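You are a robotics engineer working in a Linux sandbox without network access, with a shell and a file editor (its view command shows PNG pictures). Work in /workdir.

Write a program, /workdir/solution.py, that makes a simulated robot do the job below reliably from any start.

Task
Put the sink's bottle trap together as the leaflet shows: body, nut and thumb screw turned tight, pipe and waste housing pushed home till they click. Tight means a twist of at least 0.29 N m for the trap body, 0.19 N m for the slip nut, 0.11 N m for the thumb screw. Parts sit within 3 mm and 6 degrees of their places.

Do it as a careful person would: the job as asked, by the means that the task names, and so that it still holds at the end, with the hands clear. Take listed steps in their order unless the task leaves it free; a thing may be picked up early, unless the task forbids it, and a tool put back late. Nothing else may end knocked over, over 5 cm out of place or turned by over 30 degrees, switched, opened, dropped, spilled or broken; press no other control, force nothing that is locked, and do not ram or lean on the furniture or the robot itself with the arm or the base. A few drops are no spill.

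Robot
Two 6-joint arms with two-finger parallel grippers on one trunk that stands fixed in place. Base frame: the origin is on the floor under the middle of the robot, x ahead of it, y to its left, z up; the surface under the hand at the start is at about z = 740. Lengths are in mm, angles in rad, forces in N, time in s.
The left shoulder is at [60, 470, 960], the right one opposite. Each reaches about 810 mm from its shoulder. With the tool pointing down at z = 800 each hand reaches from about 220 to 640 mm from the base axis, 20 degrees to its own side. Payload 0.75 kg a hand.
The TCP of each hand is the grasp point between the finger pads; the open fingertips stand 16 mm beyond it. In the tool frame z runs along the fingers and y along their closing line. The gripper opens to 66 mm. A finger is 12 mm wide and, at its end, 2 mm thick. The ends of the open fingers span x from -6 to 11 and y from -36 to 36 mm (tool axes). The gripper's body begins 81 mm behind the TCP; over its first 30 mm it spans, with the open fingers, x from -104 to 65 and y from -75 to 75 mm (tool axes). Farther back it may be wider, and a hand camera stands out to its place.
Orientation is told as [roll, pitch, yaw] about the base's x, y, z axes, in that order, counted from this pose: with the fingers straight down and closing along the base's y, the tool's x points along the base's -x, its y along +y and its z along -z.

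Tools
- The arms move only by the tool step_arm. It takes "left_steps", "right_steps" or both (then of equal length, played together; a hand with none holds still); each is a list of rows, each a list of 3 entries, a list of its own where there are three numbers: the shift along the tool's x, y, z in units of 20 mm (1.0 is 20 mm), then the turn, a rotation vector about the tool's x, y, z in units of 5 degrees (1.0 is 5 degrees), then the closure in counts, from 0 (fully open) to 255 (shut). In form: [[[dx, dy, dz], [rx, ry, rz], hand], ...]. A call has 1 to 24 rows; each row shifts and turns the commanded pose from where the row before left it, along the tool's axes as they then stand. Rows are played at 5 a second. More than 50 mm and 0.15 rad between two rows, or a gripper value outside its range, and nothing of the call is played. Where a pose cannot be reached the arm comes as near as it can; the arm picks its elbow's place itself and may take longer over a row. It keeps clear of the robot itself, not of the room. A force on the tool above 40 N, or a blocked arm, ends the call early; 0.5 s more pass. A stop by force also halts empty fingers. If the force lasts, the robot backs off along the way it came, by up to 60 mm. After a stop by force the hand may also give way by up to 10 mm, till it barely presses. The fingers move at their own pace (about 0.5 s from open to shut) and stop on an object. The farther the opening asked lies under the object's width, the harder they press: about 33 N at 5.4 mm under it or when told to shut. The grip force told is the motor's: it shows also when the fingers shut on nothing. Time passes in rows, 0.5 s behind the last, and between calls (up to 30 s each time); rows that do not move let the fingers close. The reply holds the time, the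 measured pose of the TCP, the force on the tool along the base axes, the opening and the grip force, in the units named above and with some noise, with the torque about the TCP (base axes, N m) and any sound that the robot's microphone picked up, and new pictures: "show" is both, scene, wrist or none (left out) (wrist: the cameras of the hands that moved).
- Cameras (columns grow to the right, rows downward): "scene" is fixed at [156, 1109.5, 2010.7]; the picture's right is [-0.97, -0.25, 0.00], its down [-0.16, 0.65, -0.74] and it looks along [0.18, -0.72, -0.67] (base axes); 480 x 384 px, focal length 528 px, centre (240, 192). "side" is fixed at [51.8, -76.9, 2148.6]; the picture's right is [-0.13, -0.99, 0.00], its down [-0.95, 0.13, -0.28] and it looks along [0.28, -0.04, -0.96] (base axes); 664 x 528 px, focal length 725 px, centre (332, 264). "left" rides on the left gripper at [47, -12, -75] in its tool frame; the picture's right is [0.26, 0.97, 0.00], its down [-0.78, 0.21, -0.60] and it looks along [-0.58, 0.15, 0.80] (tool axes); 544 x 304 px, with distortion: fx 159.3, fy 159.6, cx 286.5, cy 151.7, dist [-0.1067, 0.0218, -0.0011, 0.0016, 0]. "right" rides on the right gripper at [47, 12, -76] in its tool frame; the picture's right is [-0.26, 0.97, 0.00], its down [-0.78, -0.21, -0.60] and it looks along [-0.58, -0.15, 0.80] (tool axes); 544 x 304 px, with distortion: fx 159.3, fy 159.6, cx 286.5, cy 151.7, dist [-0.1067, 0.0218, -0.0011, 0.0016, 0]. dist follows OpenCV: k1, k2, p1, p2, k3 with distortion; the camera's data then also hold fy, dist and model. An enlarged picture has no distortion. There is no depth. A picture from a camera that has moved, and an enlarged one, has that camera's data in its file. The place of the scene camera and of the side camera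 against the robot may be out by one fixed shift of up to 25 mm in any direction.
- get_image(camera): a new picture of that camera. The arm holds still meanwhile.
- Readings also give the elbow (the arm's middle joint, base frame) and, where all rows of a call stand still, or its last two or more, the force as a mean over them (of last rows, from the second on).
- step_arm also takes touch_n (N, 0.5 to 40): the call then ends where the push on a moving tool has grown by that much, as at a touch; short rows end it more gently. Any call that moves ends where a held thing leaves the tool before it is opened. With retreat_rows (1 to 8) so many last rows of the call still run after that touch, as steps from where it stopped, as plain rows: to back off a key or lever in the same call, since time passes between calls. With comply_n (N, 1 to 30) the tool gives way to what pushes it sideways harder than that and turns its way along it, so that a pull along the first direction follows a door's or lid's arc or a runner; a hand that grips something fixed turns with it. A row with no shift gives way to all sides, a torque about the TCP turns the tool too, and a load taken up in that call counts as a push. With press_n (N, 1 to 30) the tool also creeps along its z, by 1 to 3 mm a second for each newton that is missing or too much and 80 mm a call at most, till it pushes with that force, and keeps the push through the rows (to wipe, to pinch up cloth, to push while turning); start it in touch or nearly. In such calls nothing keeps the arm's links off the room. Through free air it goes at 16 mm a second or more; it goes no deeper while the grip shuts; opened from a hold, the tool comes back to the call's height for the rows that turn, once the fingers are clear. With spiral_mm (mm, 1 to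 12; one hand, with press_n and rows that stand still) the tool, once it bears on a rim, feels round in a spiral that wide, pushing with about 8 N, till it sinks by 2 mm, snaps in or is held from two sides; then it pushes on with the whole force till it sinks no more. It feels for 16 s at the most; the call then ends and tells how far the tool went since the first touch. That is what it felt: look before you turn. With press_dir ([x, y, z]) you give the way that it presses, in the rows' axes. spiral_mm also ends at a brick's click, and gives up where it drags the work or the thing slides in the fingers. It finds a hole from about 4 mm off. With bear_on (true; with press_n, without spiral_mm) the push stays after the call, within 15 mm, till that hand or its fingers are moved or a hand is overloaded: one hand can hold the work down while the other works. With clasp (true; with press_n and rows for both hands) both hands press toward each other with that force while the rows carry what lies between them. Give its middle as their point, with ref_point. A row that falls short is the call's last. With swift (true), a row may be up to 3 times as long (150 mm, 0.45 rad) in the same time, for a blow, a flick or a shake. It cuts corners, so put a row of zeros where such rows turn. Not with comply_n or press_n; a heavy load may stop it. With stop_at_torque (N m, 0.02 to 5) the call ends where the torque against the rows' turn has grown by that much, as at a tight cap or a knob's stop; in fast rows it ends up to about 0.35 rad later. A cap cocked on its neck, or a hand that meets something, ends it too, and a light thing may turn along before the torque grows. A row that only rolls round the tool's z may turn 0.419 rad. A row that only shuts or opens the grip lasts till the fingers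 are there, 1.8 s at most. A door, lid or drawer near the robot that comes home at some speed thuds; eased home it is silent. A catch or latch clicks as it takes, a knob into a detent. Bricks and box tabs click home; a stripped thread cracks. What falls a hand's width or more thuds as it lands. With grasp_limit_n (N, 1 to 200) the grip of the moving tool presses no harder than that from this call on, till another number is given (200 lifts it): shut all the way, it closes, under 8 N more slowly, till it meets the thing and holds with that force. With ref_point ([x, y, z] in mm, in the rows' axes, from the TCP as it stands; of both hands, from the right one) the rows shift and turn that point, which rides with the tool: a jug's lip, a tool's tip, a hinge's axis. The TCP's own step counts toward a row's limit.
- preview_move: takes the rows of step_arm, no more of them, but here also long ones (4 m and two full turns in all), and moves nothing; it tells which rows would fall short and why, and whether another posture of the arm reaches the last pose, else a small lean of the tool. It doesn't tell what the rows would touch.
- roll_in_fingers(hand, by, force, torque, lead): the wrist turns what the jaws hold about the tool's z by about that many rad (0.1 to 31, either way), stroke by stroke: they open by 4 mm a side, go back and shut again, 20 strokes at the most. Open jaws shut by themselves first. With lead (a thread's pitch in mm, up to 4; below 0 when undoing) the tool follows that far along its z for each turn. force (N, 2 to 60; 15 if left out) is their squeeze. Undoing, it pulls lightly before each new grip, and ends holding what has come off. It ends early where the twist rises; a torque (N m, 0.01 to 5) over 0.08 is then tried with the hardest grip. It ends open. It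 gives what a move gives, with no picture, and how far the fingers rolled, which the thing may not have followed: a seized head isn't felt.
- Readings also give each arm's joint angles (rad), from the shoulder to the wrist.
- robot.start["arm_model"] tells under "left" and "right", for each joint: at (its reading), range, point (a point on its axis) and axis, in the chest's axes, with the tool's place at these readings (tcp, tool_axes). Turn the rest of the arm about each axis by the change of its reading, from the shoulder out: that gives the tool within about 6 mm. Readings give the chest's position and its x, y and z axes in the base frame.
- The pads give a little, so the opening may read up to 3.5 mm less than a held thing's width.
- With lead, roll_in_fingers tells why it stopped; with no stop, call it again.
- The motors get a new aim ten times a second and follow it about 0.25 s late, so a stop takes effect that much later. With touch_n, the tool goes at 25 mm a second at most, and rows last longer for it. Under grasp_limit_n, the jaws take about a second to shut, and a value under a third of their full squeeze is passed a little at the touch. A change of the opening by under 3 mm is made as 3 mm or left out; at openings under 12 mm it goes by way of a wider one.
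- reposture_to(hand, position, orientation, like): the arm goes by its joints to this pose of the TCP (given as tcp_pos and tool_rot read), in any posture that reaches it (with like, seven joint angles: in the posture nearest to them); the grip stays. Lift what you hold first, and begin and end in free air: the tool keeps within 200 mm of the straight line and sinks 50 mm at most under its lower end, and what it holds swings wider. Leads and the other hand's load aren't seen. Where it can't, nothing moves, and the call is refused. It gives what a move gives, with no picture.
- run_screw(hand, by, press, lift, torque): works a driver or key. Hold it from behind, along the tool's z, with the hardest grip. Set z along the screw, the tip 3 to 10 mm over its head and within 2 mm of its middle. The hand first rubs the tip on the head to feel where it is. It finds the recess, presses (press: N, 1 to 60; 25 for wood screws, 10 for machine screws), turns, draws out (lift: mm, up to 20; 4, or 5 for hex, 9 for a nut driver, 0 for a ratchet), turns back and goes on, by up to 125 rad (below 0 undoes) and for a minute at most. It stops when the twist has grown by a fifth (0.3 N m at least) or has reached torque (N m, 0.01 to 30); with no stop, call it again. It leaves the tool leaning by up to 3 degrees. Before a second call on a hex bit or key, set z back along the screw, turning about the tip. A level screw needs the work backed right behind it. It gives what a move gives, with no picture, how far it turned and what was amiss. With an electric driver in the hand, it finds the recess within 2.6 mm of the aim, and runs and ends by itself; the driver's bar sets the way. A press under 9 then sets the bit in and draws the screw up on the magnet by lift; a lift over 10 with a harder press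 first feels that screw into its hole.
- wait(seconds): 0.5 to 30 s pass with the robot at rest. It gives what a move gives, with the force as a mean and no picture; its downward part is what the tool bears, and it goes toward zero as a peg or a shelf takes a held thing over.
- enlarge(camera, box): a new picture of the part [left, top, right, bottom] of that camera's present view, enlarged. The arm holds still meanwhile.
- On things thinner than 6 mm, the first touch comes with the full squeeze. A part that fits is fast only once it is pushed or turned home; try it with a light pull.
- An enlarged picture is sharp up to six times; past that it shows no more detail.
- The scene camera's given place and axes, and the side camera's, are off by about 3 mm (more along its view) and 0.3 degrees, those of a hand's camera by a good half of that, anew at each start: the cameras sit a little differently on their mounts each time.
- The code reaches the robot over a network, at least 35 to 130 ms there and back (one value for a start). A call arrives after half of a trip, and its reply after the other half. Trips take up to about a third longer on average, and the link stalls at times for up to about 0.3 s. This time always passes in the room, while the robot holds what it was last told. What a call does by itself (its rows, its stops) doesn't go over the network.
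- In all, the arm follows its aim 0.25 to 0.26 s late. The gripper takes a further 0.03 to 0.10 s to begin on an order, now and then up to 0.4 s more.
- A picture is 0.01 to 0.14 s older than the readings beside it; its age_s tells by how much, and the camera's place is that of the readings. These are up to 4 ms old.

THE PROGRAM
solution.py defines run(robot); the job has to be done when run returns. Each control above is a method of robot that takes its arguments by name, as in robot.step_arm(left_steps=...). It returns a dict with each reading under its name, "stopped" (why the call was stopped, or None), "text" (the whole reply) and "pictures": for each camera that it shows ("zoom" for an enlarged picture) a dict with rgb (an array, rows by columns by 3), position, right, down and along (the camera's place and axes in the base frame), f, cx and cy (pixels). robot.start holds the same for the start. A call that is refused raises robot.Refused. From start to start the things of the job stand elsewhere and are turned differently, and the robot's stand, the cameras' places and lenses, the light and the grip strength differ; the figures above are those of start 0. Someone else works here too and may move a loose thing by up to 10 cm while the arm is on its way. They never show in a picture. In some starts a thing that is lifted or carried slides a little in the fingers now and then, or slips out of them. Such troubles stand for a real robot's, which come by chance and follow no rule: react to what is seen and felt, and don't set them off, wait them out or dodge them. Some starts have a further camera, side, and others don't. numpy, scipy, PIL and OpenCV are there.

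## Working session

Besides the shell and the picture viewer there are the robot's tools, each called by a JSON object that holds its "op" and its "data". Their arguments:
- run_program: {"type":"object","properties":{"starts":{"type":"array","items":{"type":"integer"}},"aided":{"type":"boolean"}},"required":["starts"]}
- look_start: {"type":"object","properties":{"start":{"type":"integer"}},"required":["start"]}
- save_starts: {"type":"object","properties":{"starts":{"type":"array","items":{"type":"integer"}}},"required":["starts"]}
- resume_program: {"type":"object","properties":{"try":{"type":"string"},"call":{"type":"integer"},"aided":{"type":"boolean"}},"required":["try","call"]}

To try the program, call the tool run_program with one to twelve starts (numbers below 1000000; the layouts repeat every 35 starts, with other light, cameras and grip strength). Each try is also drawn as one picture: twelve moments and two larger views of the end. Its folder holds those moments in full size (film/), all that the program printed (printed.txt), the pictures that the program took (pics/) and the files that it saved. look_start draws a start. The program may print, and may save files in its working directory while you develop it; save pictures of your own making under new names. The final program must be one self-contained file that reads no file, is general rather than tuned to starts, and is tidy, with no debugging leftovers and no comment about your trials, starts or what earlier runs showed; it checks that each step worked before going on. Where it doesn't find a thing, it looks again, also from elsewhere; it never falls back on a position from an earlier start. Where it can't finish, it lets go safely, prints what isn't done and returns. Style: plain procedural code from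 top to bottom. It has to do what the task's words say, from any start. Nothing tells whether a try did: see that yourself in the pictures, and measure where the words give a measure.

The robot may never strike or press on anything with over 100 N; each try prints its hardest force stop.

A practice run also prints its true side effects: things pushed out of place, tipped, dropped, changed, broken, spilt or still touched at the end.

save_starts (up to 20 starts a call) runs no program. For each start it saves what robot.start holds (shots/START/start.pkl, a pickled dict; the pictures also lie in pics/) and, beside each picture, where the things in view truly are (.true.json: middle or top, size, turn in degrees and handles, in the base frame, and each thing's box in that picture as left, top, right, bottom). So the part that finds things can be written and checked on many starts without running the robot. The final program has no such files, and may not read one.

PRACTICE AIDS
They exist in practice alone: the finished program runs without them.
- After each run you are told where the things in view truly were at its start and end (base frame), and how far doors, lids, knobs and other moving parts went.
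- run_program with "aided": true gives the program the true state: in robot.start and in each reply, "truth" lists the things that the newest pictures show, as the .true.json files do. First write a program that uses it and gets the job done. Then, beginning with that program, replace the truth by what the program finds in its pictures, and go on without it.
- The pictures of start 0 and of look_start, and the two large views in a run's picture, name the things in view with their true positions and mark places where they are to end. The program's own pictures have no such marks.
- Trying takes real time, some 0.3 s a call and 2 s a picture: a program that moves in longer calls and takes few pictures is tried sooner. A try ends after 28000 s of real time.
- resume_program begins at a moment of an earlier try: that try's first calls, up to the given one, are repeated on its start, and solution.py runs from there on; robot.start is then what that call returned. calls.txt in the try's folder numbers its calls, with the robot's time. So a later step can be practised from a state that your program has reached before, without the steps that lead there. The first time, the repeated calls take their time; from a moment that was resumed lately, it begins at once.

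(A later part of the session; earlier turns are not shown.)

```bash
cd /workdir; cat src/7_steps.py
```

```text
# ---------------------------------------------------------------- putting the trap together

# The height of each part's foot over the bowl's when it is home, in the leaflet's order.
SEATS = {"seal": 30, "body": 33, "washer": 108.8, "nut": 99, "pipe": 73, "housing": 144, "gasket": 180.5,
         "strainer": 174.5, "screw": 162.5}
# A part whose foot has come lower than this has found its way in.
MOUTHS = {"body": 44.5, "nut": 109.5, "pipe": 103, "housing": 154, "strainer": 181.5, "screw": 172.5}
# The thread's pitch, the twist that makes it tight, the heights at which the helper may hold the stack against
# that twist, and how far the stack may be lifted for it.
THREADS = {"body": Record(lead=3, torque=.29, holds=[13.5], lifts=range(50, 121, 10)),
           "nut": Record(lead=3, torque=.19, holds=[54, 60, 66, 72], lifts=[0]),
           "screw": Record(lead=1, torque=.11, holds=[149], lifts=[0])}
# The height of the shoulder by which a part is pushed home, and the part's width above that.
SHOULDERS = {"pipe": (71, 32), "housing": (36, 42.4)}
AXIAL = [0.0]
SLANTED = np.radians([0, 15, -15, 30, -30, 45, -45, 55, -55, 65, -65])
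ANY_WAY, EVERY_WAY = np.radians(range(-165, 181, 15)), np.radians(range(-177, 181, 3))
WRIST_END = 2.85
COCKED = .22
SIDE_PAD = FINGERTIPS - 9 * Z


def upright(name):
    pose = pose_of(state.things[name])
    return frame(swing(pose[:3, 2], Z) @ pose[:3, :3], pose[:3, 3])


def stack_pose():
    """The upright pose of the bowl with all that is on it so far."""
    return upright("bowl")


def stand_on_board(spread):
    """Starts a new belief that the stack stands level on the board, about where it was last believed."""
    pose = stack_pose()
    state.things["bowl"] = new_thing("bowl", shift((BOARD_TOP - pose[2, 3]) * Z) @ pose, [spread, spread, .7, .008, .008, .1])


def spot_cost(hand, name, spot):
    """How ill a spot suits for this hand to leave a part there for the worker."""
    near_stack = max(0, 135 - norm((spot - state.site)[:2]))
    awkward = max(0, reach(WORKER, spot) - 490, 330 - reach(WORKER, spot), reach(hand, spot) - 570)
    return (awkward / 70) ** 2 + near_stack / 50 + norm(spot - middle_of(state.things[name])) / 1000


def taking_cost(name, pose, pitches):
    """How hard it would be for the worker to take the part if it lay at this pose."""
    thing, state.things[name] = state.things[name], new_thing(name, pose, NUDGED)
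    cost = cheapest(usable_grips(WORKER, name, pitches)).cost
    state.things[name] = thing
    return cost


def plan_relay(name, lying_cost=3.5, ways=ANY_WAY):
    """The cheapest way for either hand to leave a part, upright if it can, where the worker takes it easily."""
    plans = []
    for hand, rest in itertools.product(HANDS, [rest for rest in RESTS[name] if not rest or 80 < rest < 95]):
        spots = free_spots(name, lambda spot: spot_cost(hand, name, spot) + (lying_cost if rest and name != "pipe" else 0))
        pitches = SLANTED if rest else AXIAL
        plans.append(plan_move(hand, name, ways, spots, np.radians(rest), lambda pose: taking_cost(name, pose, pitches)))
    return cheapest(plans)


def foot_on(name, base):
    return (inv(pose_of(state.things[base])) @ pose_of(state.things[name]))[:3, 3]


def on_top_of(name, base="bowl"):
    if name == base or name not in state.things or base not in state.things:
        return False
    foot = foot_on(name, base)
    return norm(foot[:2]) < 10 and foot[2] < state.shapes[base].height + 6


def prepare(name, pitches, goals, lean=0.0, then=lambda pose: 0):
    """Moves or turns a part till the worker can set it on one of these goals, and gives the plan for that."""
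    for moves in range(7):
        if on_peg(name):
            grip = cheapest(grip for hand in HANDS for grip in usable_grips(hand, name, SLANTED))
            if grip.cost == np.inf:
                break
            unseat(grip.hand, name, grip)
            continue
        plan = plan_move(WORKER, name, pitches, goals, lean, then)
        if plan.cost < np.inf and strain(WORKER, pose_of(state.things[name]) @ plan.grip.pose) < .75 + .2 * moves:
            return plan
        relay = plan_relay(name, 3.5 + 6 * moves)
        if relay.cost == plan.cost == np.inf:
            relay = plan_relay(name, ways=EVERY_WAY)
        if relay.cost < np.inf:
            move_part(name, relay)
        elif plan.cost < np.inf:
            return plan
        else:
            break
    raise Trouble(f"the {name} cannot be taken")


def fetch(name, base="bowl"):
    """Has the worker take a part so that it can stand it on another. The screw is stood in the block for that."""
    if name == "screw" and base == "bowl" and pose_of(state.things[name])[2, 2] < .97:
        fetch(name, "block")
        bring_over(name, "block")
        insert(name, 2, 13, "block")
        let_go(WORKER)
        back_off(WORKER)
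    pitches = SLANTED if name == "pipe" or base == "block" else AXIAL
    top = apply(upright(base), Z * (state.shapes[base].height + (10 if name in RINGS else -2)))
    pick(WORKER, name, prepare(name, pitches, [(top, 0)]).grip)


def check_washer(view):
    """Raises Lost, and counts it as a loose part again, if the washer has been jolted out of its recess."""
    washer = new_thing("washer", pose_of(state.things["bowl"]) @ shift(SEATS["washer"] * Z), [1.5, 1.5, 1, .02, .02, .1])
    sighting = match(view, washer, [held_by(WORKER)])
    if sighting.share > .2 and sighting.support < .45:
        state.done.remove("washer")
        state.things["washer"], state.shapes["bowl"] = washer, state.former_stack
        stand_on_board(2)
        raise Lost("washer")


def line_up(name, base="bowl"):
    """Looks at the held part and the one under it, and sets it upright on that one's axis. Tells whether both showed."""
    view = picture_with(WORKER, [name, base])
    if not sight(view, name, held_spread(WORKER)):
        check_held(WORKER, name)
    seen = sight(view, base, SHOVED)
    if seen and name == "nut":
        check_washer(view)
    place = frame(upright(name)[:3, :3], apply(upright(base), Z * (state.shapes[base].height - 8)))
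    straighten(WORKER, place @ inv(own_pose(state.things[name])))
    return seen


def peek_at(base, tool):
    """Looks at a standing part from over this pose of the tool, but from one side, where the load does not hide it."""
    for turn in (PI, PI / 2, -PI / 2, 0):
        for aside, height in itertools.product((50, 25), (HOVER, 45)):
            pose = shift(height * Z + aside * rot(Z * turn) @ unit(tool[:3, 0] * [1, 1, 0])) @ tool
            if strain(WORKER, pose) < np.inf and clearance(WORKER, joints_for(WORKER, pose), spare=movable(WORKER)) > 12:
                travel(WORKER, joints_for(WORKER, pose))
                if sight(picture_with(WORKER, [base], 15), base, SHOVED):
                    return
                break
    raise Lost(base)


def bring_over(name, base="bowl", wrist=0.0):
    """Holds the part over a standing one, on its axis, with the wrist's roll near this value."""
    held = own_pose(state.things[name])
    options = []
    for yaw in np.arange(24) * PI / 12:
        place = frame(rot(Z * yaw), Z * (state.shapes[base].height - 8))
        tool = shift(upright(base)[:3, 3]) @ place @ inv(held)
        cost = room_for(WORKER, tool, state.grip[WORKER].opening, base)
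        if cost < np.inf:
            cost += (.3 if wrist else .05) * abs(joints_for(WORKER, tool)[5] - wrist)
            options.append(Record(cost=cost, place=place, tool=tool))
    if not options:
        raise Trouble(f"the {name} cannot be brought to its place")
    place, tool = cheapest(options).place, cheapest(options).tool
    come_over(WORKER, tool)
    if not line_up(name, base):
        peek_at(base, tool)
        come_over(WORKER, shift(upright(base)[:3, 3]) @ place @ inv(own_pose(state.things[name])))
        line_up(name, base)


def lower(name, height, base="bowl", bear=4, aside=0 * X):
    """Steers the held part's foot down a standing one's axis toward this height."""
    steer(WORKER, own_pose(state.things[name])[:3, 3], apply(pose_of(state.things[base]), Z * height + aside), bear=bear,
          narrow=max(12, state.shapes[base].height + 6 - height))


def insert(name, height, inside, base="bowl"):
    """Lowers the held part toward a height. While it stops higher than `inside`, it is lifted and tried again."""
    for aside in [0 * X] * 3 + [.9 * heading(turn * 2.4) for turn in range(6)]:
        lower(name, height, base, aside=aside)
        foot = foot_on(name, base)
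        if foot[2] < inside and norm(foot[:2]) < 3.5:
            return
        ease_off(WORKER)
        back_off(WORKER, 45)
        slide(WORKER, -15 * Z)
        line_up(name, base)
    raise Trouble(f"the {name} does not go in")


def on_axis(name, height):
    """The part's pose if it stood on the stack's axis at this height."""
    return frame(upright(name)[:3, :3], apply(stack_pose(), Z * height))


def perches(name):
    """Poses in which a part may have come to rest on the stack, the likeliest first."""
    low, top = on_axis(name, SEATS[name] + 4), on_axis(name, state.shapes["bowl"].height)
    return askew(low, .18, 1) + askew(low, .33, 5) + askew(top, 0, 9) + askew(top, .1, 18) + askew(low, .4, 26)


def seat_of(name):
    """Looks at a part left on the stack, from above and from the side: its pose in the bowl's frame."""
    stand_on_board(2)
    state.things[name] = new_thing(name, on_axis(name, SEATS[name]), SETTLED)
    for wish in ((0, .35, 0), (.9, .9, 1.5)):
        face(WORKER, middle_of(state.things[name]) - .25 * SEATS[name] * Z, wish, 150 + .4 * SEATS[name])
        view = picture_with(WORKER, [name, "bowl"], 3)
        sight(view, "bowl", None if state.things["bowl"].sightings else SHOVED)
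        if not sight(view, name, SETTLED, perches(name)[:16] if name in RINGS and not wish[0] else []):
            raise Lost(name)
    if not state.things["bowl"].sightings:
        raise Lost("bowl")
    return inv(stack_pose()) @ pose_of(state.things[name])


def reach_over(name, point, yaw, opening):
    """Brings the empty fingertips, closing across this yaw, to a point told from the foot of the stack."""
    tools = [frame(pointing(turn), stack_pose()[:3, 3] + point) @ shift(-FINGERTIPS) for turn in (yaw, yaw + PI)]
    state.opening[WORKER] = opening
    come_over(WORKER, min(tools, key=lambda tool: room_for(WORKER, tool, opening, name, "bowl")))
    check(WORKER, "bowl", SHOVED)
    steer(WORKER, FINGERTIPS, stack_pose()[:3, 3] + point)


def coax(name, seat):
    """Pinches the low side of a washer that rides on the rim of its recess flush with the equally wide bore below."""
    way = unit((20 * pose_of(state.things[name])[:3, 2] - stack_pose()[:3, :3] @ seat[:3, 3]) * [1, 1, 0])
    reach_over(name, 18.5 * way + (SEATS[name] - 2) * Z, np.arctan2(way[1], way[0]) + PI / 2, 30)
    set_fingers(WORKER, 13, 3)
    set_fingers(WORKER, 3, 2)
    set_fingers(WORKER, 30)
    back_off(WORKER)
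    state.opening[WORKER] = OPEN
    pause(WORKER)


def press_down(name, seat, opening, force, on_high_side):
    """Presses a ring home with both fingertips: on its high and low side, or on the two sides between."""
    lean = pose_of(state.things[name])[:3, 2]
    yaw = np.arctan2(lean[1], lean[0]) + (PI / 2 if on_high_side else 0)
    reach_over(name, Z * (seat[2, 3] + state.shapes[name].height + 1), yaw, opening)
    press(WORKER, force)
    set_fingers(WORKER, OPEN)
    back_off(WORKER)


def centre(name, seat):
    """Shuts the fingers lightly round a part and the equally wide rim under it, along the line on which it is off."""
    offset = stack_pose()[:3, :2] @ seat[:2, 3]
    reach_over(name, offset / 3 + Z * (SEATS[name] - 5), np.arctan2(offset[1], offset[0]) + PI / 2, OPEN)
    set_fingers(WORKER, 50, 3)
    set_fingers(WORKER, OPEN)
    back_off(WORKER)


def add_to_stack(name):
    """From now on the part counts as a piece of the bowl. The inner edges of those under it are in the dark."""
    seat = frame((inv(stack_pose()) @ upright(name))[:3, :3], Z * SEATS[name])
    pieces = [(profile.copy(), pose) for profile, pose in state.shapes["bowl"].pieces]
    for profile, pose in pieces:
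        if name not in RINGS and pose[2, 2] > .5:
            profile[profile[:, 1].argmax() + 1:, 2] = 0
    pieces += [(profile, seat @ pose) for profile, pose in state.things.pop(name).shape.pieces]
    state.former_stack, state.shapes["bowl"] = state.shapes["bowl"], make_shape(pieces)
    stand_on_board(1)


def sweep_gap(joints, centre):
    """The room between the helper at these joints and the worker's open hand rolling about an upright axis."""
    balls, radii = arm_balls(HELPER, joints, OPEN)
    hand = np.vstack([np.pad(np.vstack(finger_points(OPEN)), ((0, 0), (0, 1))), GRIPPER_BALLS])
    out, up = norm((balls - centre)[:, :2], axis=1), (balls - centre)[:, 2]
    gaps = np.hypot(out[:, None] - norm(hand[:, :2], axis=1), up[:, None] + hand[:, 2])
    return (gaps - radii[:, None] - hand[:, 3]).min()


def side_grip(name, pose, spare=()):
    """The helper's easiest level grip round the stack at this pose, clear of the worker as it screws a part on."""
    stack, options = new_thing("bowl", pose, NUDGED), []
    spare = ["arm", "bowl", name, *spare]
    _, hold, _, bite, _ = HOLDS[name][0]
    work = apply(pose, Z * (SEATS[name] + hold - bite + FINGERTIPS[2]))
    for lift in THREADS[name].lifts:
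        for height, turn, tilt in itertools.product(THREADS[name].holds, np.radians(range(-60, 31, 10)), (1.3, 1.4, 1.5, 1.57)):
            point = apply(pose, Z * height)
            tool = frame(pointing(bearing(HELPER, point) + turn, tilt), point) @ shift(-SIDE_PAD)
            way_in = [tool @ shift(-back * Z) for back in (0, 15, 30, 55, 80)]
            path = [joints_for(HELPER, shift(lift * Z) @ step) for step in way_in]
            if all(joints is not None and joints[2] > .6 for joints in path):
                gap = min(distance_to(stack, apply(step, np.vstack(finger_points(OPEN)))).min() for step in way_in)
                room = min([clearance(HELPER, joints, OPEN, spare, True) for joints in path]
                           + [sweep_gap(path[0], work + lift * Z) + 3])
                if gap > 4 and room > 6:
                    options.append(Record(tool=shift(lift * Z) @ tool, height=height, lift=lift, opening=OPEN,
                                          cost=.3 * abs(path[0][3]) + 5 / room + 3 / gap + height / 200))
        if options:
            break
    return cheapest(options)


def steady(name):
    """The helper takes hold of the stack, so that it cannot turn with this part. The worker may lift it for that."""
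    grip = side_grip(name, stack_pose())
    if grip.cost == np.inf:
        raise Trouble("the other hand cannot get at the trap")
    if grip.lift:
        attach("bowl", WORKER, SLID)
        back_off(WORKER, grip.lift + 2)
    way, state.opening[HELPER] = grip.tool[:3, 2], OPEN
    travel(HELPER, joints_for(HELPER, shift(25 * Z - 100 * way) @ grip.tool))
    state.grip[HELPER] = grip
    slide(HELPER, 25 * way - 20 * Z)
    for short in (50, 0):
        check(HELPER, "bowl", SLID if grip.lift else NUDGED)
        creep(HELPER, SIDE_PAD, apply(pose_of(state.things["bowl"]), Z * grip.height) - short * way, 8)
    for force in (3, 12, 200):
        set_fingers(HELPER, 20, force)
    attach("bowl", None, [2, 2, 2, .02, .02, .05])


def stand_back():
    if state.grip[HELPER]:
        way = tool_pose(HELPER)[:3, 2]
        set_fingers(HELPER, OPEN)
        state.grip[HELPER] = None
        slide(HELPER, -70 * way)
        slide(HELPER, 25 * Z - 30 * way)


def regrip(name, wrist):
    """Opens the worker's fingers round a part on its thread, rolls the wrist to this angle and grips again."""
    grip = state.grip[WORKER]
    let_go(WORKER)
    roll(WORKER, wrist, .4)
    state.drag += (abs(twist_on(WORKER)) - state.drag) / 4
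    check(WORKER, name, SETTLED)
    if state.grip[HELPER] and state.grip[HELPER].lift:  # A stack that is held up drifts, but stays on the part's axis.
        state.things["bowl"] = new_thing("bowl", pose_of(state.things[name]) @ shift(-SEATS[name] * Z), SETTLED)
    elif angle(pose_of(state.things[name])[:3, 2], Z) > COCKED:
        raise Trouble(f"the {name} sits askew on its thread")
    target = apply(pose_of(state.things[name]) @ grip.pose, grip.pad)
    miss = target - apply(tool_pose(WORKER), grip.pad)
    if miss[2] > 2.5:
        take_weight(WORKER)
    elif miss[2] < -2.5:
        steer(WORKER, grip.pad, target)
    if norm(miss[:2]) > 3:
        creep(WORKER, grip.pad, target, 2, Z, 7)
    set_fingers(WORKER, grip.width - 7, 3)
    set_fingers(WORKER, grip.width - 12)
    state.grip[WORKER] = grip
    attach(name, WORKER, SLID)


def twist_on(hand):
    return state.reply[hand + "_moment"][2]


def stroke(lead, torque):
    """Turns the held part as far as the wrist goes, by small steps once it resists. Tells whether it came tight."""
    bear_down(WORKER, 3 - push_on(WORKER))
    if all(roll(WORKER, end, .07, lead, stop_at_torque=.1) and twist_on(WORKER) < state.drag + .18
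           for end in np.linspace(-WRIST_END, WRIST_END - .2, 6)[1:]):
        return False
    for end in state.joints[WORKER][5] + .03 * np.arange(1, 10):
        roll(WORKER, min(end, 3), .07)
        if twist_on(WORKER) > torque + state.drag + .12:
            return True
    return False


def stand_stack(spot):
    """The worker lowers the stack till it stands on this spot of the board."""
    steer(WORKER, own_pose(state.things["bowl"])[:3, 3], np.r_[spot[:2], BOARD_TOP - 3], bear=3)


def take_back(name):
    """Takes the stack from the helper and stands it on the board, its outlet out of the helper's way."""
    later = side_grip("nut", shift(state.site), [name, "washer"])
    way, outlet = (later if later.cost < np.inf else state.grip[HELPER]).tool[:3, 2], pose_of(state.things[name])[:3, 0]
    turn = np.arctan2(np.cross(way, outlet)[2], way @ outlet)
    regrip(name, -turn / 2)
    attach("bowl", WORKER, SLID)
    stand_back()
    roll(WORKER, turn / 2, .14)
    stand_stack(state.site)
```

```bash
cd /workdir; cat src/8_run.py
```

```text
# ---------------------------------------------------------------- the steps

LATE_PARTS = ("pipe", "housing", "gasket", "strainer", "screw")


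def crowding(name, spot):
    """How much a stack on this spot would be in the way of the hand that takes a part."""
    room = norm((middle_of(state.things[name]) - spot)[:2])
    return (max(0, (135 if name in LATE_PARTS else 115) - room) / 28) ** 2


def site_cost(spot):
    """How ill a spot suits for building the trap: in reach of both arms, clear of the parts and the board's edge."""
    awkward = max(0, reach(WORKER, spot) - 440, reach(HELPER, spot) - 715, 330 - spot[0])
    near_edge = max(0, 70 - BOARD_HALF[0] - apply(inv(state.board), spot)[0])
    crowded = 3 * crowding("block", spot) + sum(min(crowding(name, spot), 1.5) for name in SEATS)
    return (awkward / 30) ** 2 + (near_edge / 20) ** 2 + crowded


def clear_site():
    """Moves the parts away that lie too near to where the trap will stand."""
    for name in SEATS:
        if crowding(name, state.site) > 1.5:
            rest = np.radians(RESTS[name][0])
            spots = free_spots(name, lambda spot: spot_cost(WORKER, name, spot) + 3 * (norm(spot - state.site) < 125))
            move_part(name, prepare(name, ANY_WAY, spots, rest, lambda pose: taking_cost(name, pose, SLANTED if rest else AXIAL)))


def place_bowl(name):
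    """Stands the bowl where both arms can work on it."""
    pose = pose_of(state.things[name])
    spots = [(spot, cost + .5) for spot, cost in free_spots(name, site_cost, SEATS)[:8]]
    if angle(pose[:3, 2], Z) < .05 and abs(pose[2, 3] - BOARD_TOP) < 4:
        spots.append((pose[:3, 3], site_cost(pose[:3, 3])))
    state.site = min(spots, key=lambda spot: spot[1] + min(9, side_grip("nut", shift(spot[0]), SEATS).cost))[0]
    clear_site()
    if norm(state.site - pose[:3, 3]) > 1:
        move_part(name, prepare(name, SLANTED, [(state.site, 0)]))


def is_home(name, seat, slack=1.0):
    return angle(seat[:3, 2], Z) < .04 * slack and norm(seat[:2, 3]) < 1.4 * slack and seat[2, 3] < SEATS[name] + 1.4 * slack


def put_on(name):
    """Lets a part go as far down on the stack as the fingers can take it."""
    fetch(name)
    bring_over(name)
    if name in MOUTHS:
        insert(name, max(SEATS[name], MOUTHS[name] - 19), MOUTHS[name])
    else:
        overhang = FINGERTIPS[2] - own_pose(state.things[name])[2, 3]
        lower(name, SEATS[name] - 3 if name == "washer" else state.shapes["bowl"].height + 1.5 + max(0, overhang), bear=2.5)
    let_go(WORKER)
    back_off(WORKER)


def lay_in(name):
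    """Puts a ring or the strainer in its place and sees that it lies flat."""
    if not on_top_of(name):
        put_on(name)
    for attempt, slack in enumerate(np.linspace(1, 1.3, 6) * (1 if name in ("seal", "washer") else 1.3)):
        seat = seat_of(name)
        lean, other_way = angle(seat[:3, 2], Z), attempt % 2
        if is_home(name, seat, slack):
            return
        if not on_top_of(name):
            break
        if name == "washer":
            coax(name, seat)
        elif name == "seal" and (norm(seat[:2, 3]) < 2.5 or other_way):
            press_down(name, seat, 51.5, 30, lean < .15 or other_way and norm(seat[:2, 3]) < 1.5)
        elif name == "gasket" and lean > .06 and not other_way:
            press_down(name, seat, 48, 12, True)
        else:
            centre(name, seat)
    raise Trouble(f"the {name} does not lie in its place")


def push_home(name):
    """Puts the pipe or the housing on and pushes it down till it clicks."""
    if not on_top_of(name):
        put_on(name)
    height, width = SHOULDERS[name]
    for force in (34, 37, 37):
        seat = seat_of(name)
        if "snap" in state.heard and is_home(name, seat, 2):
            return
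        reach_over(name, Z * (seat[2, 3] + height + 1), bearing(WORKER, stack_pose()[:3, 3]), width + 12)
        set_fingers(WORKER, width - 7, 3)
        press(WORKER, force)
        set_fingers(WORKER, OPEN)
        back_off(WORKER)
    raise Trouble(f"the {name} does not click home")


def screw_on(name):
    """Starts a part on its thread and turns it, stroke by stroke, till it is tight."""
    thread = THREADS[name]
    if on_top_of(name):
        found = usable_grips(WORKER, name, AXIAL)
        if not found:
            raise Trouble(f"the {name} cannot be taken")
        take(WORKER, name, min(found, key=lambda grip: joints_for(WORKER, pose_of(state.things[name]) @ grip.pose)[5]))
    else:
        fetch(name)
        bring_over(name, wrist=-2.6)
    if 0 in thread.lifts:
        steady(name)
        line_up(name)
    insert(name, SEATS[name], MOUTHS[name])
    bear_down(WORKER, 10 - push_on(WORKER))
    roll(WORKER, WRIST_END, .14, thread.lead, stop_at_torque=.25)
    bear_down(WORKER, -push_on(WORKER))
    if not state.grip[HELPER]:
        steady(name)
    for _ in range(12):
        regrip(name, -WRIST_END)
        if stroke(thread.lead, thread.torque):
            break
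    else:
        raise Trouble(f"the {name} does not come tight")
    if state.grip[HELPER].lift:
        take_back(name)
    let_go(WORKER)
    back_off(WORKER)
    stand_back()
    if not is_home(name, seat_of(name), 2):
        raise Trouble(f"the {name} is tight before it is home")


STEPS = {"bowl": place_bowl, "seal": lay_in, "body": screw_on, "washer": lay_in, "nut": screw_on, "pipe": push_home,
         "housing": push_home, "gasket": lay_in, "strainer": lay_in, "screw": screw_on}


# ---------------------------------------------------------------- when a step goes wrong

def land(*names):
    """Starts a new belief that these parts have come straight down onto the board together."""
    poses = {name: pose_of(state.things[name]) for name in names}
    fall = min(apply(poses[name], state.shapes[name].hull)[:, 2].min() for name in names) - BOARD_TOP
    for name in names:
        state.things[name] = new_thing(name, shift(-fall * Z) @ poses[name], SETTLED)


def lay_down(hand):
    """Lowers what the fingers hold, however they hold it, onto a free spot till it touches, and lets go."""
    thing = held_by(hand)
    drop = max(FINGERTIPS[2], apply(own_pose(thing), thing.shape.hull)[:, 2].max())
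    for spot, _ in free_spots(thing.name, lambda spot: abs(reach(hand, spot) - 430) / 100):
        tool = frame(pointing(bearing(hand, spot)), spot + drop * Z)
        if room_for(hand, tool, OPEN, thing.name) < np.inf:
            come_over(hand, tool)
            steer(hand, FINGERTIPS, spot + 2 * Z, bear=3)
            break
    let_go(hand)
    back_off(hand)
    land(thing.name)


def clear_stack():
    """Takes both hands off the stack. The helper keeps it only if it holds it up."""
    held = [thing.name for thing in state.things.values() if thing.hand == WORKER]
    helper = None if held_by(HELPER) else state.grip[HELPER]
    bears = helper and helper.lift and state.opening[HELPER] < OPEN
    if len(held) > 1 and not bears:
        stand_back()
        if is_empty(WORKER):
            land(*held)
        else:
            stand_stack(stack_pose()[:3, 3])
    if any(map(on_top_of, held)):
        let_go(WORKER)
    if clearance(WORKER, state.joints[WORKER], spare=["arm"]) < 10:
        back_off(WORKER)
    if helper and not bears:
        stand_back()


def is_empty(hand):
    pause(hand, 3)
    return state.width[hand] < (state.opening[hand] + state.grip[hand].width) / 2 - 1


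def seen_in_hand(hand, name):
    try:
        check_held(hand, name)
    except Lost:
        return False
    return True


def recover(trouble, keep):
    """Brings the hands into free air and finds out where things are. A held part is laid down unless it is to be kept."""
    lost = [trouble.name] if isinstance(trouble, Lost) else []
    clear_stack()
    for hand in filter(held_by, HANDS):
        name = held_by(hand).name
        if is_empty(hand):
            let_go(hand)
            land(name)
            lost.append(name)
        elif not seen_in_hand(hand, name):
            lay_down(hand)
            lost.append(name)
        elif not keep:
            relay = plan_relay(name)
            if relay.cost < np.inf:
                put_down(hand, name, relay.pose)
            else:
                lay_down(hand)
                lost.append(name)
    for name in dict.fromkeys(lost):
        if name in state.things and not state.things[name].hand:
            at_stack = name in SEATS and "bowl" in state.things and norm(foot_on(name, "bowl")[:2]) < 30
            if at_stack:
                state.things[name] = new_thing(name, on_axis(name, SEATS[name] + 3), SETTLED)
            find_again(name, perches(name) if at_stack else [])
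    search([name for name in STEPS if name == "bowl" or name not in state.done])


def find_parts():
    """Surveys the table, and starts afresh from other places if a part is missing at the end."""
    for offset in (0, 25, -25):
        try:
            return survey(offset)
        except Exception as trouble:
            print(f"While looking round: {trouble}.")
    raise Trouble("not all parts were found")


def carry_out(name):
    """Does one step of the leaflet, with several tries. An earlier step that has come undone is done again first."""
    state.heard, trouble = "", None
    for attempt in range(7):
        undone = list(STEPS)[len(state.done):list(STEPS).index(name)]
        try:
            if trouble:
                recover(trouble, attempt % 2 and not undone)
            for earlier in undone:
                carry_out(earlier)
            STEPS[name](name)
            break
        except Exception as caught:
            trouble = caught
            print(f"At the {name}: {trouble}.")
    else:
        raise trouble
    if name in SEATS:
        add_to_stack(name)
    state.done.append(name)


def leave():
    """Lets go of everything safely and takes the hands away."""
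    for hand in HANDS[::-1]:
        try:
            clear_stack()
            if held_by(hand):
                lay_down(hand)
            park(hand)
        except Exception as trouble:
            print(f"While leaving: {trouble}.")


def run(robot):
    start_up(robot)
    try:
        find_parts()
        for name in STEPS:
            carry_out(name)
    except Exception as trouble:
        print(f"Gave up, as {trouble}. Not fitted:", ", ".join(name for name in SEATS if name not in state.done))
    leave()
```

```bash
cd /workdir; cat src/6_handling.py
```

```text
# ---------------------------------------------------------------- steering

HOVER, LOW_HOVER = 65.0, 38.0
FRICTION = np.array([8, 2, 2])  # The force that the joints' friction may feign: outward, sideways and upward.


def push_on(hand, way=-Z):
    return -np.dot(state.reply[hand + "_force"], way)


def approach_way(tool):
    """As near straight down as the fingers can go without moving along their closing line."""
    return unit(tool[2, 1] * tool[:3, 1] - Z)


def hover_height(hand, goal):
    """How high over a pose the tool can wait without stretching the arm."""
    way = approach_way(goal)
    return next((height for height in (HOVER, 55, 45) if strain(hand, shift(-height * way) @ goal) < 1), LOW_HOVER)


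def come_over(hand, goal):
    """Brings the tool over a pose and some way down, which takes up the joints' slack, and sets it straight."""
    way, height = approach_way(goal), hover_height(hand, goal)
    joints = joints_for(hand, shift(-height * way) @ goal)
    if joints is None:
        raise Trouble(f"the {hand} arm cannot reach its place")
    travel(hand, joints)
    slide(hand, .55 * (height - 25) * way)
    straighten(hand, goal)


def straighten(hand, goal):
    for _ in range(2):
        tool, way = tool_pose(hand), approach_way(goal)
        miss, turn = goal[:3, 3] - tool[:3, 3], rotvec(goal @ inv(tool))
        aside = miss - (miss @ way) * way
        if norm(turn) > .009 or norm(aside) > 3:
            aim = state.aim[hand]
            play(hand, [twisted(aim, np.r_[aside + 3 * way, turn] * part, aim[:3, 3]) for part in (.4, .7, 1)])


def steer(hand, tip, target, way=-Z, bear=5, narrow=12):
    """Brings a point of the tool to a target in short steps. Tells whether it got there before something
    pushed back by `bear` N.

    The elbow follows small corrections only as long as it keeps sliding the same way. For a larger one it is
    swung through its slack and back, which is left out on the last `narrow` mm."""
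    wrist = apply(tool_pose(hand), -LINKS[5]) + target - apply(tool_pose(hand), tip) - 12 * way
    flow = unit(wrist - SHOULDER[hand]) @ way
    pushes, swings, waits = [], 0, 0
    for _ in range(70):
        miss = target - apply(tool_pose(hand), tip)
        if miss @ way < .6:
            return True
        _, axes, places = chain(hand, state.joints[hand])
        downstream = np.sign(flow) * unit(np.cross(way, axes[1]))
        ahead = miss @ downstream
        across = miss - (miss @ way) * way - ahead * downstream
        if miss @ way > narrow and (swings == 0 or ahead < -.6 - 3 * abs(flow) and swings < 5):
            swing = np.sign(flow) * .022 * np.cross(axes[2], places[4] - places[2])
            correction = (ahead - .7) * downstream + .8 * across
            moves = [swing, swing + correction, swing + correction, swing / 2 + correction + way / 2, correction + way]
            swings += 1
        elif norm(across) > .75 and narrow - 4 < miss @ way < narrow + 9 and waits < 12:
            moves, waits = [np.clip(norm(across), 1, 1.5) * unit(across)], waits + 1
        else:
            step = np.clip(.35 * miss @ way, min(2, miss @ way), 8)
            moves = [step * way + np.clip(.9 * (ahead - .15), -.6 * abs(flow) * step, .4 * step) * downstream + .7 * across]
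        pushes.append(push_on(hand, way))
        went = play(hand, [shift(move) @ state.aim[hand] for move in moves])
        if not went or push_on(hand, way) > np.clip(np.median(pushes), 2, 5) + bear:
            return False
    return False


def creep(hand, tip, target, stride, free=0 * Z, steps=20):
    """Shifts the aim, a little at a time, till a point of the tool has come as far as the target.
    Along the free direction the point may go as it likes."""
    way = unit(target - apply(tool_pose(hand), tip))
    for _ in range(steps):
        miss = target - apply(tool_pose(hand), tip)
        miss -= (miss @ free) * free
        step = .8 * (miss - (miss @ way) * way) + np.clip(miss @ way, 1, stride) * way
        if miss @ way < .5 or not slide(hand, step, 20):
            return


def roll(hand, end, pace, lead=0.0, **options):
    """Rolls the wrist to this angle, by `pace` a row, advancing by `lead` a turn."""
    turn = end - read_joints(hand, state.aim[hand])[5]
    turns = np.linspace(0, turn, int(abs(turn) / pace) + 2)[1:]
    return play(hand, [state.aim[hand] @ frame(rot(Z * part), Z * lead * part / (2 * PI)) for part in turns], **options)


def wind(hand, turns):
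    """Turns the joints' aims by these small angles."""
    joints = state.joints[hand]
    return play(hand, [twisted(state.aim[hand], jacobian(hand, joints) @ turns, read_pose(hand, joints)[:3, 3])])


def bear_down(hand, force):
    """Winds the joints up so that the tool pushes straight down by this much more."""
    return wind(hand, -force * jacobian(hand, state.joints[hand])[2] / JOINT_STIFFNESS)


def ease_off(hand):
    """Unwinds the joints till the tool hardly pushes any more, so that it stays put when it is freed."""
    for _ in range(3):
        axes = rot(Z * state.joints[hand][0])
        force = state.reply[hand + "_force"] @ axes
        force = force - np.clip(force, -FRICTION, FRICTION)
        if norm(force) < 2.5:
            return
        wind(hand, axes @ (force * [.4, .4, .9]) @ jacobian(hand, state.joints[hand])[:3] / JOINT_STIFFNESS)


def press(hand, force):
    """Pushes straight down, harder and harder till this force is reached or something snaps in, and eases off."""
    spot = tool_pose(hand)[:3, 3]
    for _ in range(24):
        drift = tool_pose(hand)[:3, 3] - spot
        if "snap" in state.heard or push_on(hand) > force or drift[2] < -17:
            break
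        if norm(drift[:2]) > 1.5:
            slide(hand, -.4 * drift * [1, 1, 0])
        if not bear_down(hand, np.clip(force - push_on(hand), 2, 5)):
            break
    ease_off(hand)


def take_weight(hand, way=Z):
    """Winds the joints through their slack till the shoulder starts to lift. A plain lift would swing the tool."""
    start = state.joints[hand]
    rates = np.linalg.solve(jacobian(hand, start), np.r_[way, 0, 0, 0])
    turns = np.clip(2000 * rates, -1, 1) * [0, 0, .011, 0, .004, 0]
    for _ in range(12):
        turns[1] = -np.clip(.003 * (push_on(hand) + 3), .005, .02)
        wind(hand, turns)
        turns *= 0
        if state.joints[hand][1] < start[1] - .0015:
            return


def back_off(hand, distance=None, narrow=14):
    """Draws the tool back the way it came, with care over the first `narrow` mm."""
    tip, way = apply(tool_pose(hand), FINGERTIPS), -approach_way(tool_pose(hand))
    distance = distance or hover_height(hand, tool_pose(hand))
    take_weight(hand, way)
    creep(hand, FINGERTIPS, tip + narrow * way, 5)
    slide(hand, (distance - narrow) * way, 12)


# ---------------------------------------------------------------- grips

FINGERTIPS = np.array([1, -.7, 16.3])
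# Where a part is held: piece, height on its axis, width there, how far the fingertips reach past that,
# and for a grip on a ring's wall that wall's radius.
HOLDS = {"bowl": [(0, 38.5, 48.6, 4, 0), (0, 28.5, 58, 8, 0)],
         "seal": [(0, 0, 3.5, 1.2, 26.75), (0, 0, 3.5, 1.2, -26.75), (0, 1.5, 57, 6, 0)],
         "body": [(0, 72, 46.2, 6.5, 0), (0, 8, 57, 9, 0), (1, 44, 32.2, 7, 0)],
         "washer": [(0, 4.5, 4.1, 1.3, 18.45), (0, 4.5, 4.1, 1.3, -18.45)],
         "nut": [(0, 10, 55, 8, 0)],
         "pipe": [(0, 45, 32, 9, 0), (0, 80, 32, 5, 0), (0, 10, 32, 7, 0)],
         "housing": [(0, 31.5, 57, 9, 0)],
         "gasket": [(0, 0, 6.5, 1.2, 25.25), (0, 0, 6.5, 1.2, -25.25), (0, 2, 57, 6, 0)],
         "strainer": [(0, 10.3, 58, 4, 0)],
         "screw": [(0, 32, 24, 4.5, 0)]}


def cheapest(options):
    return min(options, key=lambda option: option.cost, default=Record(cost=np.inf))


def grips(name, pitches):
    """Ways to hold a part, the fingers pitched by these angles from its axis."""
    thing, found = state.things[name], []
    pose = pose_of(thing)
    for rank, (piece, height, width, bite, wall) in enumerate(HOLDS[name]):
        place = thing.shape.pieces[piece][1] @ shift(Z * height)
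        up, pad = (pose @ place)[2], FINGERTIPS - bite * Z
        for spin, pitch in itertools.product(np.arctan2(up[1], up[0]) + np.arange(24) * PI / 12, pitches):
            grip = place @ frame(pointing(spin, pitch)) @ shift(wall * Y)
            if wall:  # A leaning ring is taken at its high side, the fingers leaning half as much.
                if (pose @ grip)[2, 3] - up[3] < abs(wall) * norm(up[:2]) - 1.2:
                    continue
                grip = grip @ frame(rot(X * (pose @ grip)[2, 1] / 2))
            grip = grip @ shift(-pad)
            tool = pose @ grip
            tilt, slant = angle(tool[:3, 2], -Z), abs(tool[2, 1])
            if tilt < 1.1 and slant < .51:
                found.append(Record(pose=grip, pad=pad, width=width, opening=min(OPEN, width + (10 if wall else 18)),
                                    bite=bite, wall=wall, rank=rank,
                                    cost=.3 * rank + tilt ** 2 + 2 * slant + (8 if wall else .4) * min(abs(pitch), .7) ** 2))
    return found


def strain(hand, tool):
    """How awkward a pose is for an arm: stretched, with a straight wrist or with its roll near the end."""
    joints = joints_for(hand, tool)
    if joints is None or joints[4] < .3 or joints[2] < .5 or abs(joints[5]) > 2.9:
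        return np.inf
    return 1.5 * max(0, 1.15 - joints[2]) + .1 / joints[4] + 15 * max(0, .45 - joints[4]) + .03 * joints[5] ** 2


def room_for(hand, tool, opening, *names):
    """How easily the tool can come down to this pose at a part: a cost, infinite if it cannot."""
    path = [shift(-height * approach_way(tool)) @ tool for height in (0, 20, LOW_HOVER + 4)]
    if max(strain(hand, pose) for pose in path) == np.inf:
        return np.inf
    spare = [*names, names[0] + " peg", *movable(hand)]
    room = min(clearance(hand, joints_for(hand, pose), opening, spare, True) for pose in path)
    return 2 / room + strain(hand, tool) if room > 2.5 else np.inf


def on_peg(name):
    """Whether the part is a flat ring that a peg fills, so that no finger gets inside it."""
    pose = pose_of(state.things[name])
    return name in ("seal", "gasket") and angle(pose[:3, 2], Z) < .05 and 5 < pose[2, 3] - BOARD_TOP < 16


def ground_under(points):
    on_board = (np.abs(apply(inv(state.board), points)[:, :2]) < BOARD_HALF + 4).all(1)
    return np.where(on_board, BOARD_TOP, TABLE_TOP)


def usable_grips(hand, name, pitches):
    """The grips that this hand can take on the part as it lies, the easiest first."""
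    thing, usable = state.things[name], []
    if thing.hand:
        state.grip[thing.hand].pose = inv(own_pose(thing))
        return [state.grip[hand]] if hand == thing.hand else []
    spare = ["bowl"] if norm((middle_of(thing) - middle_of(state.things["bowl"]))[:2]) < 25 else []
    for grip in grips(name, pitches):
        tool = pose_of(thing) @ grip.pose
        # A peg has ribs along the board's diagonals.
        if on_peg(name) and np.abs(tool[:3, 1] @ state.board[:3, :2]).max() < .96:
            continue
        if name in RINGS and on_peg(name) == bool(grip.wall) or strain(hand, tool) == np.inf:
            continue
        fingers = apply(tool, np.vstack(finger_points(grip.width + 2) + finger_points(grip.opening)))
        lift = max(0, (ground_under(fingers) - fingers[:, 2]).max() + (-1.5 if grip.wall else 1.5))
        if lift < 1.5 + grip.bite / 3 and (grip.wall or distance_to(thing, fingers + lift * Z).min() > 0):
            grip.pose, grip.pad = grip.pose @ shift(lift * tool[2, :3]), grip.pad - lift * tool[2, :3]
            room = room_for(hand, pose_of(thing) @ grip.pose, grip.opening, name, *spare)
            if room == np.inf:
                grip.opening = grip.width + 6
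                room = 1 + room_for(hand, pose_of(thing) @ grip.pose, grip.width + 2, name, *spare)
            grip.hand, grip.cost = hand, grip.cost + room
            usable.append(grip)
    return sorted((grip for grip in usable if grip.cost < np.inf), key=lambda grip: grip.cost)


def set_fingers(hand, opening, force=200):
    state.opening[hand] = opening
    play(hand, [state.aim[hand]] * 3, grasp_limit_n=force)


def check(hand, name, spread, guesses=()):
    """Looks at a thing from where the hand is, and raises Lost if it is not within spread of its place."""
    if not any(sight(picture_with(hand, [name], margin), name, spread, guesses) for margin in (10, 25)):
        raise Lost(name)


def held_spread(hand):
    return PINCHED if state.grip[hand].wall else SLID


def check_held(hand, name):
    """The same for a thing in the fingers, where it may have swung. A squashed ring can only be felt."""
    grip = state.grip[hand]
    if name not in RINGS or state.width[hand] > grip.width - 7:
        if not sight(picture_with(hand, [name]), name, held_spread(hand)):
            swung = [twisted(own_pose(state.things[name]), np.r_[0, 0, 0, turn * Y], grip.pad) for turn in (-.7, -.35, .35, .7)]
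            check(hand, name, 2 * np.array(held_spread(hand)), swung)


def grasp(hand, name, grip):
    """Brings the fingers round a part, with two looks on the way, and shuts them gently."""
    state.opening[hand] = grip.opening
    come_over(hand, pose_of(state.things[name]) @ grip.pose)
    for short in (22, 0):
        check(hand, name, NUDGED)
        goal = pose_of(state.things[name]) @ grip.pose
        steer(hand, grip.pad, apply(goal, grip.pad) - short * approach_way(goal), approach_way(goal), 2.5 if grip.wall and not short else 5)
    if norm(apply(goal, grip.pad) - apply(tool_pose(hand), grip.pad)) > 5:
        back_off(hand)
        raise Trouble(f"the fingers did not get round the {name}")
    if not grip.wall:
        set_fingers(hand, grip.width - 7, 3)
    state.grip[hand] = grip


def attach(name, hand, spread):
    """From now on the thing is believed to move with this hand, or with none."""
    pose = pose_of(state.things[name])
    state.things[name] = new_thing(name, inv(tool_pose(hand)) @ pose if hand else pose, spread, hand)


def take(hand, name, grip):
    grasp(hand, name, grip)
    set_fingers(hand, max(grip.width - 12, 0))
    attach(name, hand, held_spread(hand))


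def pick(hand, name, grip):
    if not held_by(hand):
        take(hand, name, grip)
        state.on_pegs.discard(name)
        back_off(hand)
        check_held(hand, name)


def unseat(hand, name, grip):
    """Sets a rubber ring half off its peg, where its wall can be reached. Held from outside it would squash."""
    grasp(hand, name, grip)
    tool, seat = tool_pose(hand), pose_of(state.things[name])
    way = unit(np.cross(tool[:3, 1], Z))
    way *= np.sign(way @ (SHOULDER[hand] - tool[:3, 3]))
    set_fingers(hand, grip.width - 7.5, 9)
    take_weight(hand)
    for _ in range(7):
        moved = apply(tool_pose(hand), FINGERTIPS) - apply(tool, FINGERTIPS)
        if moved[2] > 7 or state.width[hand] < grip.width - 3.5:  # The ring gives once it is clear of the peg.
            break
        slide(hand, 3 * Z - .5 * moved * [1, 1, 0])
    slide(hand, 4 * Z + 16 * way)
    set_fingers(hand, OPEN)
    state.grip[hand] = None
    back_off(hand)
    state.on_pegs.discard(name)
    state.things[name] = new_thing(name, shift(4 * way) @ seat, NUDGED)
    check(hand, name, [5, 5, 2, .08, .08, .1], askew(shift(-2 * Z) @ seat, .3, 8))


def let_go(hand):
    while held_by(hand):
        attach(held_by(hand).name, None, [2, 2, 2, .04, .04, .05])
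    ease_off(hand)
    set_fingers(hand, state.grip[hand].opening)
    state.grip[hand] = None


def put_down(hand, name, pose):
    come_over(hand, pose @ inv(own_pose(state.things[name])))
    check_held(hand, name)
    held = own_pose(state.things[name])
    goal = pose @ inv(held)
    straighten(hand, goal)
    steer(hand, held[:3, 3], pose[:3, 3] - Z, bear=3)
    let_go(hand)
    back_off(hand)
    state.things[name] = new_thing(name, pose, [3, 3, 1, .03, .03, .1])
    check(hand, name, [5, 5, 2, .08, .08, .15])


def room_round(points, spare):
    """The distance from each point to the nearest thing."""
    return np.min([distance_to(thing, points) for thing in state.things.values() if thing.name not in spare], 0)


def free_spots(name, cost, spare=()):
    """Places on the board with room for a part: (place, cost), the cheapest first."""
    spots = apply(state.board, [(x, y, 0) for x in np.arange(-130, 131, 10) for y in np.arange(-345, 346, 15)])
    costs = [cost(spot) + .02 * max(0, 65 - room) if room > 42 else np.inf
             for spot, room in zip(spots, room_round(spots + 12 * Z, (name, *spare)))]
    chosen = []
    for index in np.argsort(costs):
        if costs[index] < np.inf and len(chosen) < 20 and all(norm(spots[index] - spots[other]) > 35 for other in chosen):
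            chosen.append(index)
    return [(spots[index], costs[index]) for index in chosen]


def set_on(thing, grip, place, lean, yaw):
    """The thing's pose when it is tipped to this lean, turned by yaw and set on a place."""
    turn = pose_of(thing)[:3, :3]
    side = turn[:, 2] if abs(turn[2, 2]) < .98 else -turn @ grip.pose[:3, 2]
    turn = rot(Z * yaw) @ swing(turn[:, 2], np.sin(lean) * unit(side * [1, 1, 0]) + np.cos(lean) * Z) @ turn
    return frame(turn, place - np.r_[(turn @ thing.shape.middle)[:2], (thing.shape.hull @ turn[2]).min()])


def plan_move(hand, name, pitches, goals, lean=0.0, then=lambda pose: 0):
    """The cheapest way to take a part to one of these (place, cost), given what each pose will then cost."""
    thing, plans, possible = state.things[name], [], {}
    kinds = {(grip.rank, *np.round(grip.pose[2, :3], 1)): grip for grip in usable_grips(hand, name, pitches)[::-1]}
    for grip, (place, cost), yaw in itertools.product(kinds.values(), goals, np.arange(12) * PI / 6):
        pose = set_on(thing, grip, place, lean, yaw)
        tool = pose @ grip.pose
        cost += grip.cost + .6 * angle(tool[:3, 2], -Z) ** 2 + abs(pose[:3, 2] @ heading(bearing(WORKER, place)))
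        cost += max(0, -tool[2, 0])  # From under the fingers the camera sees little of the place.
        if abs(tool[2, 1]) < .51 and tool[2, 2] < -.4 and strain(hand, tool) < np.inf:
            plans.append(Record(hand=hand, grip=grip, pose=pose, cost=cost + strain(hand, tool)))
    for plan in sorted(plans, key=lambda plan: plan.cost)[:4000]:
        key = (*np.round(plan.pose[:2, 3] / 10), *np.round(3 * plan.pose[:2, 2]))
        if key not in possible and len(possible) < 20:
            gap = room_round(apply(plan.pose, thing.shape.hull), [name]).min() if len(goals) > 1 else 20
            if gap > 10 and room_for(hand, plan.pose @ plan.grip.pose, plan.grip.opening, name) < np.inf:
                plan.cost += 10 / gap + then(plan.pose)
                possible[key] = plan
    return cheapest(possible.values())


def move_part(name, plan):
    pick(plan.hand, name, plan.grip)
    put_down(plan.hand, name, plan.pose)
```

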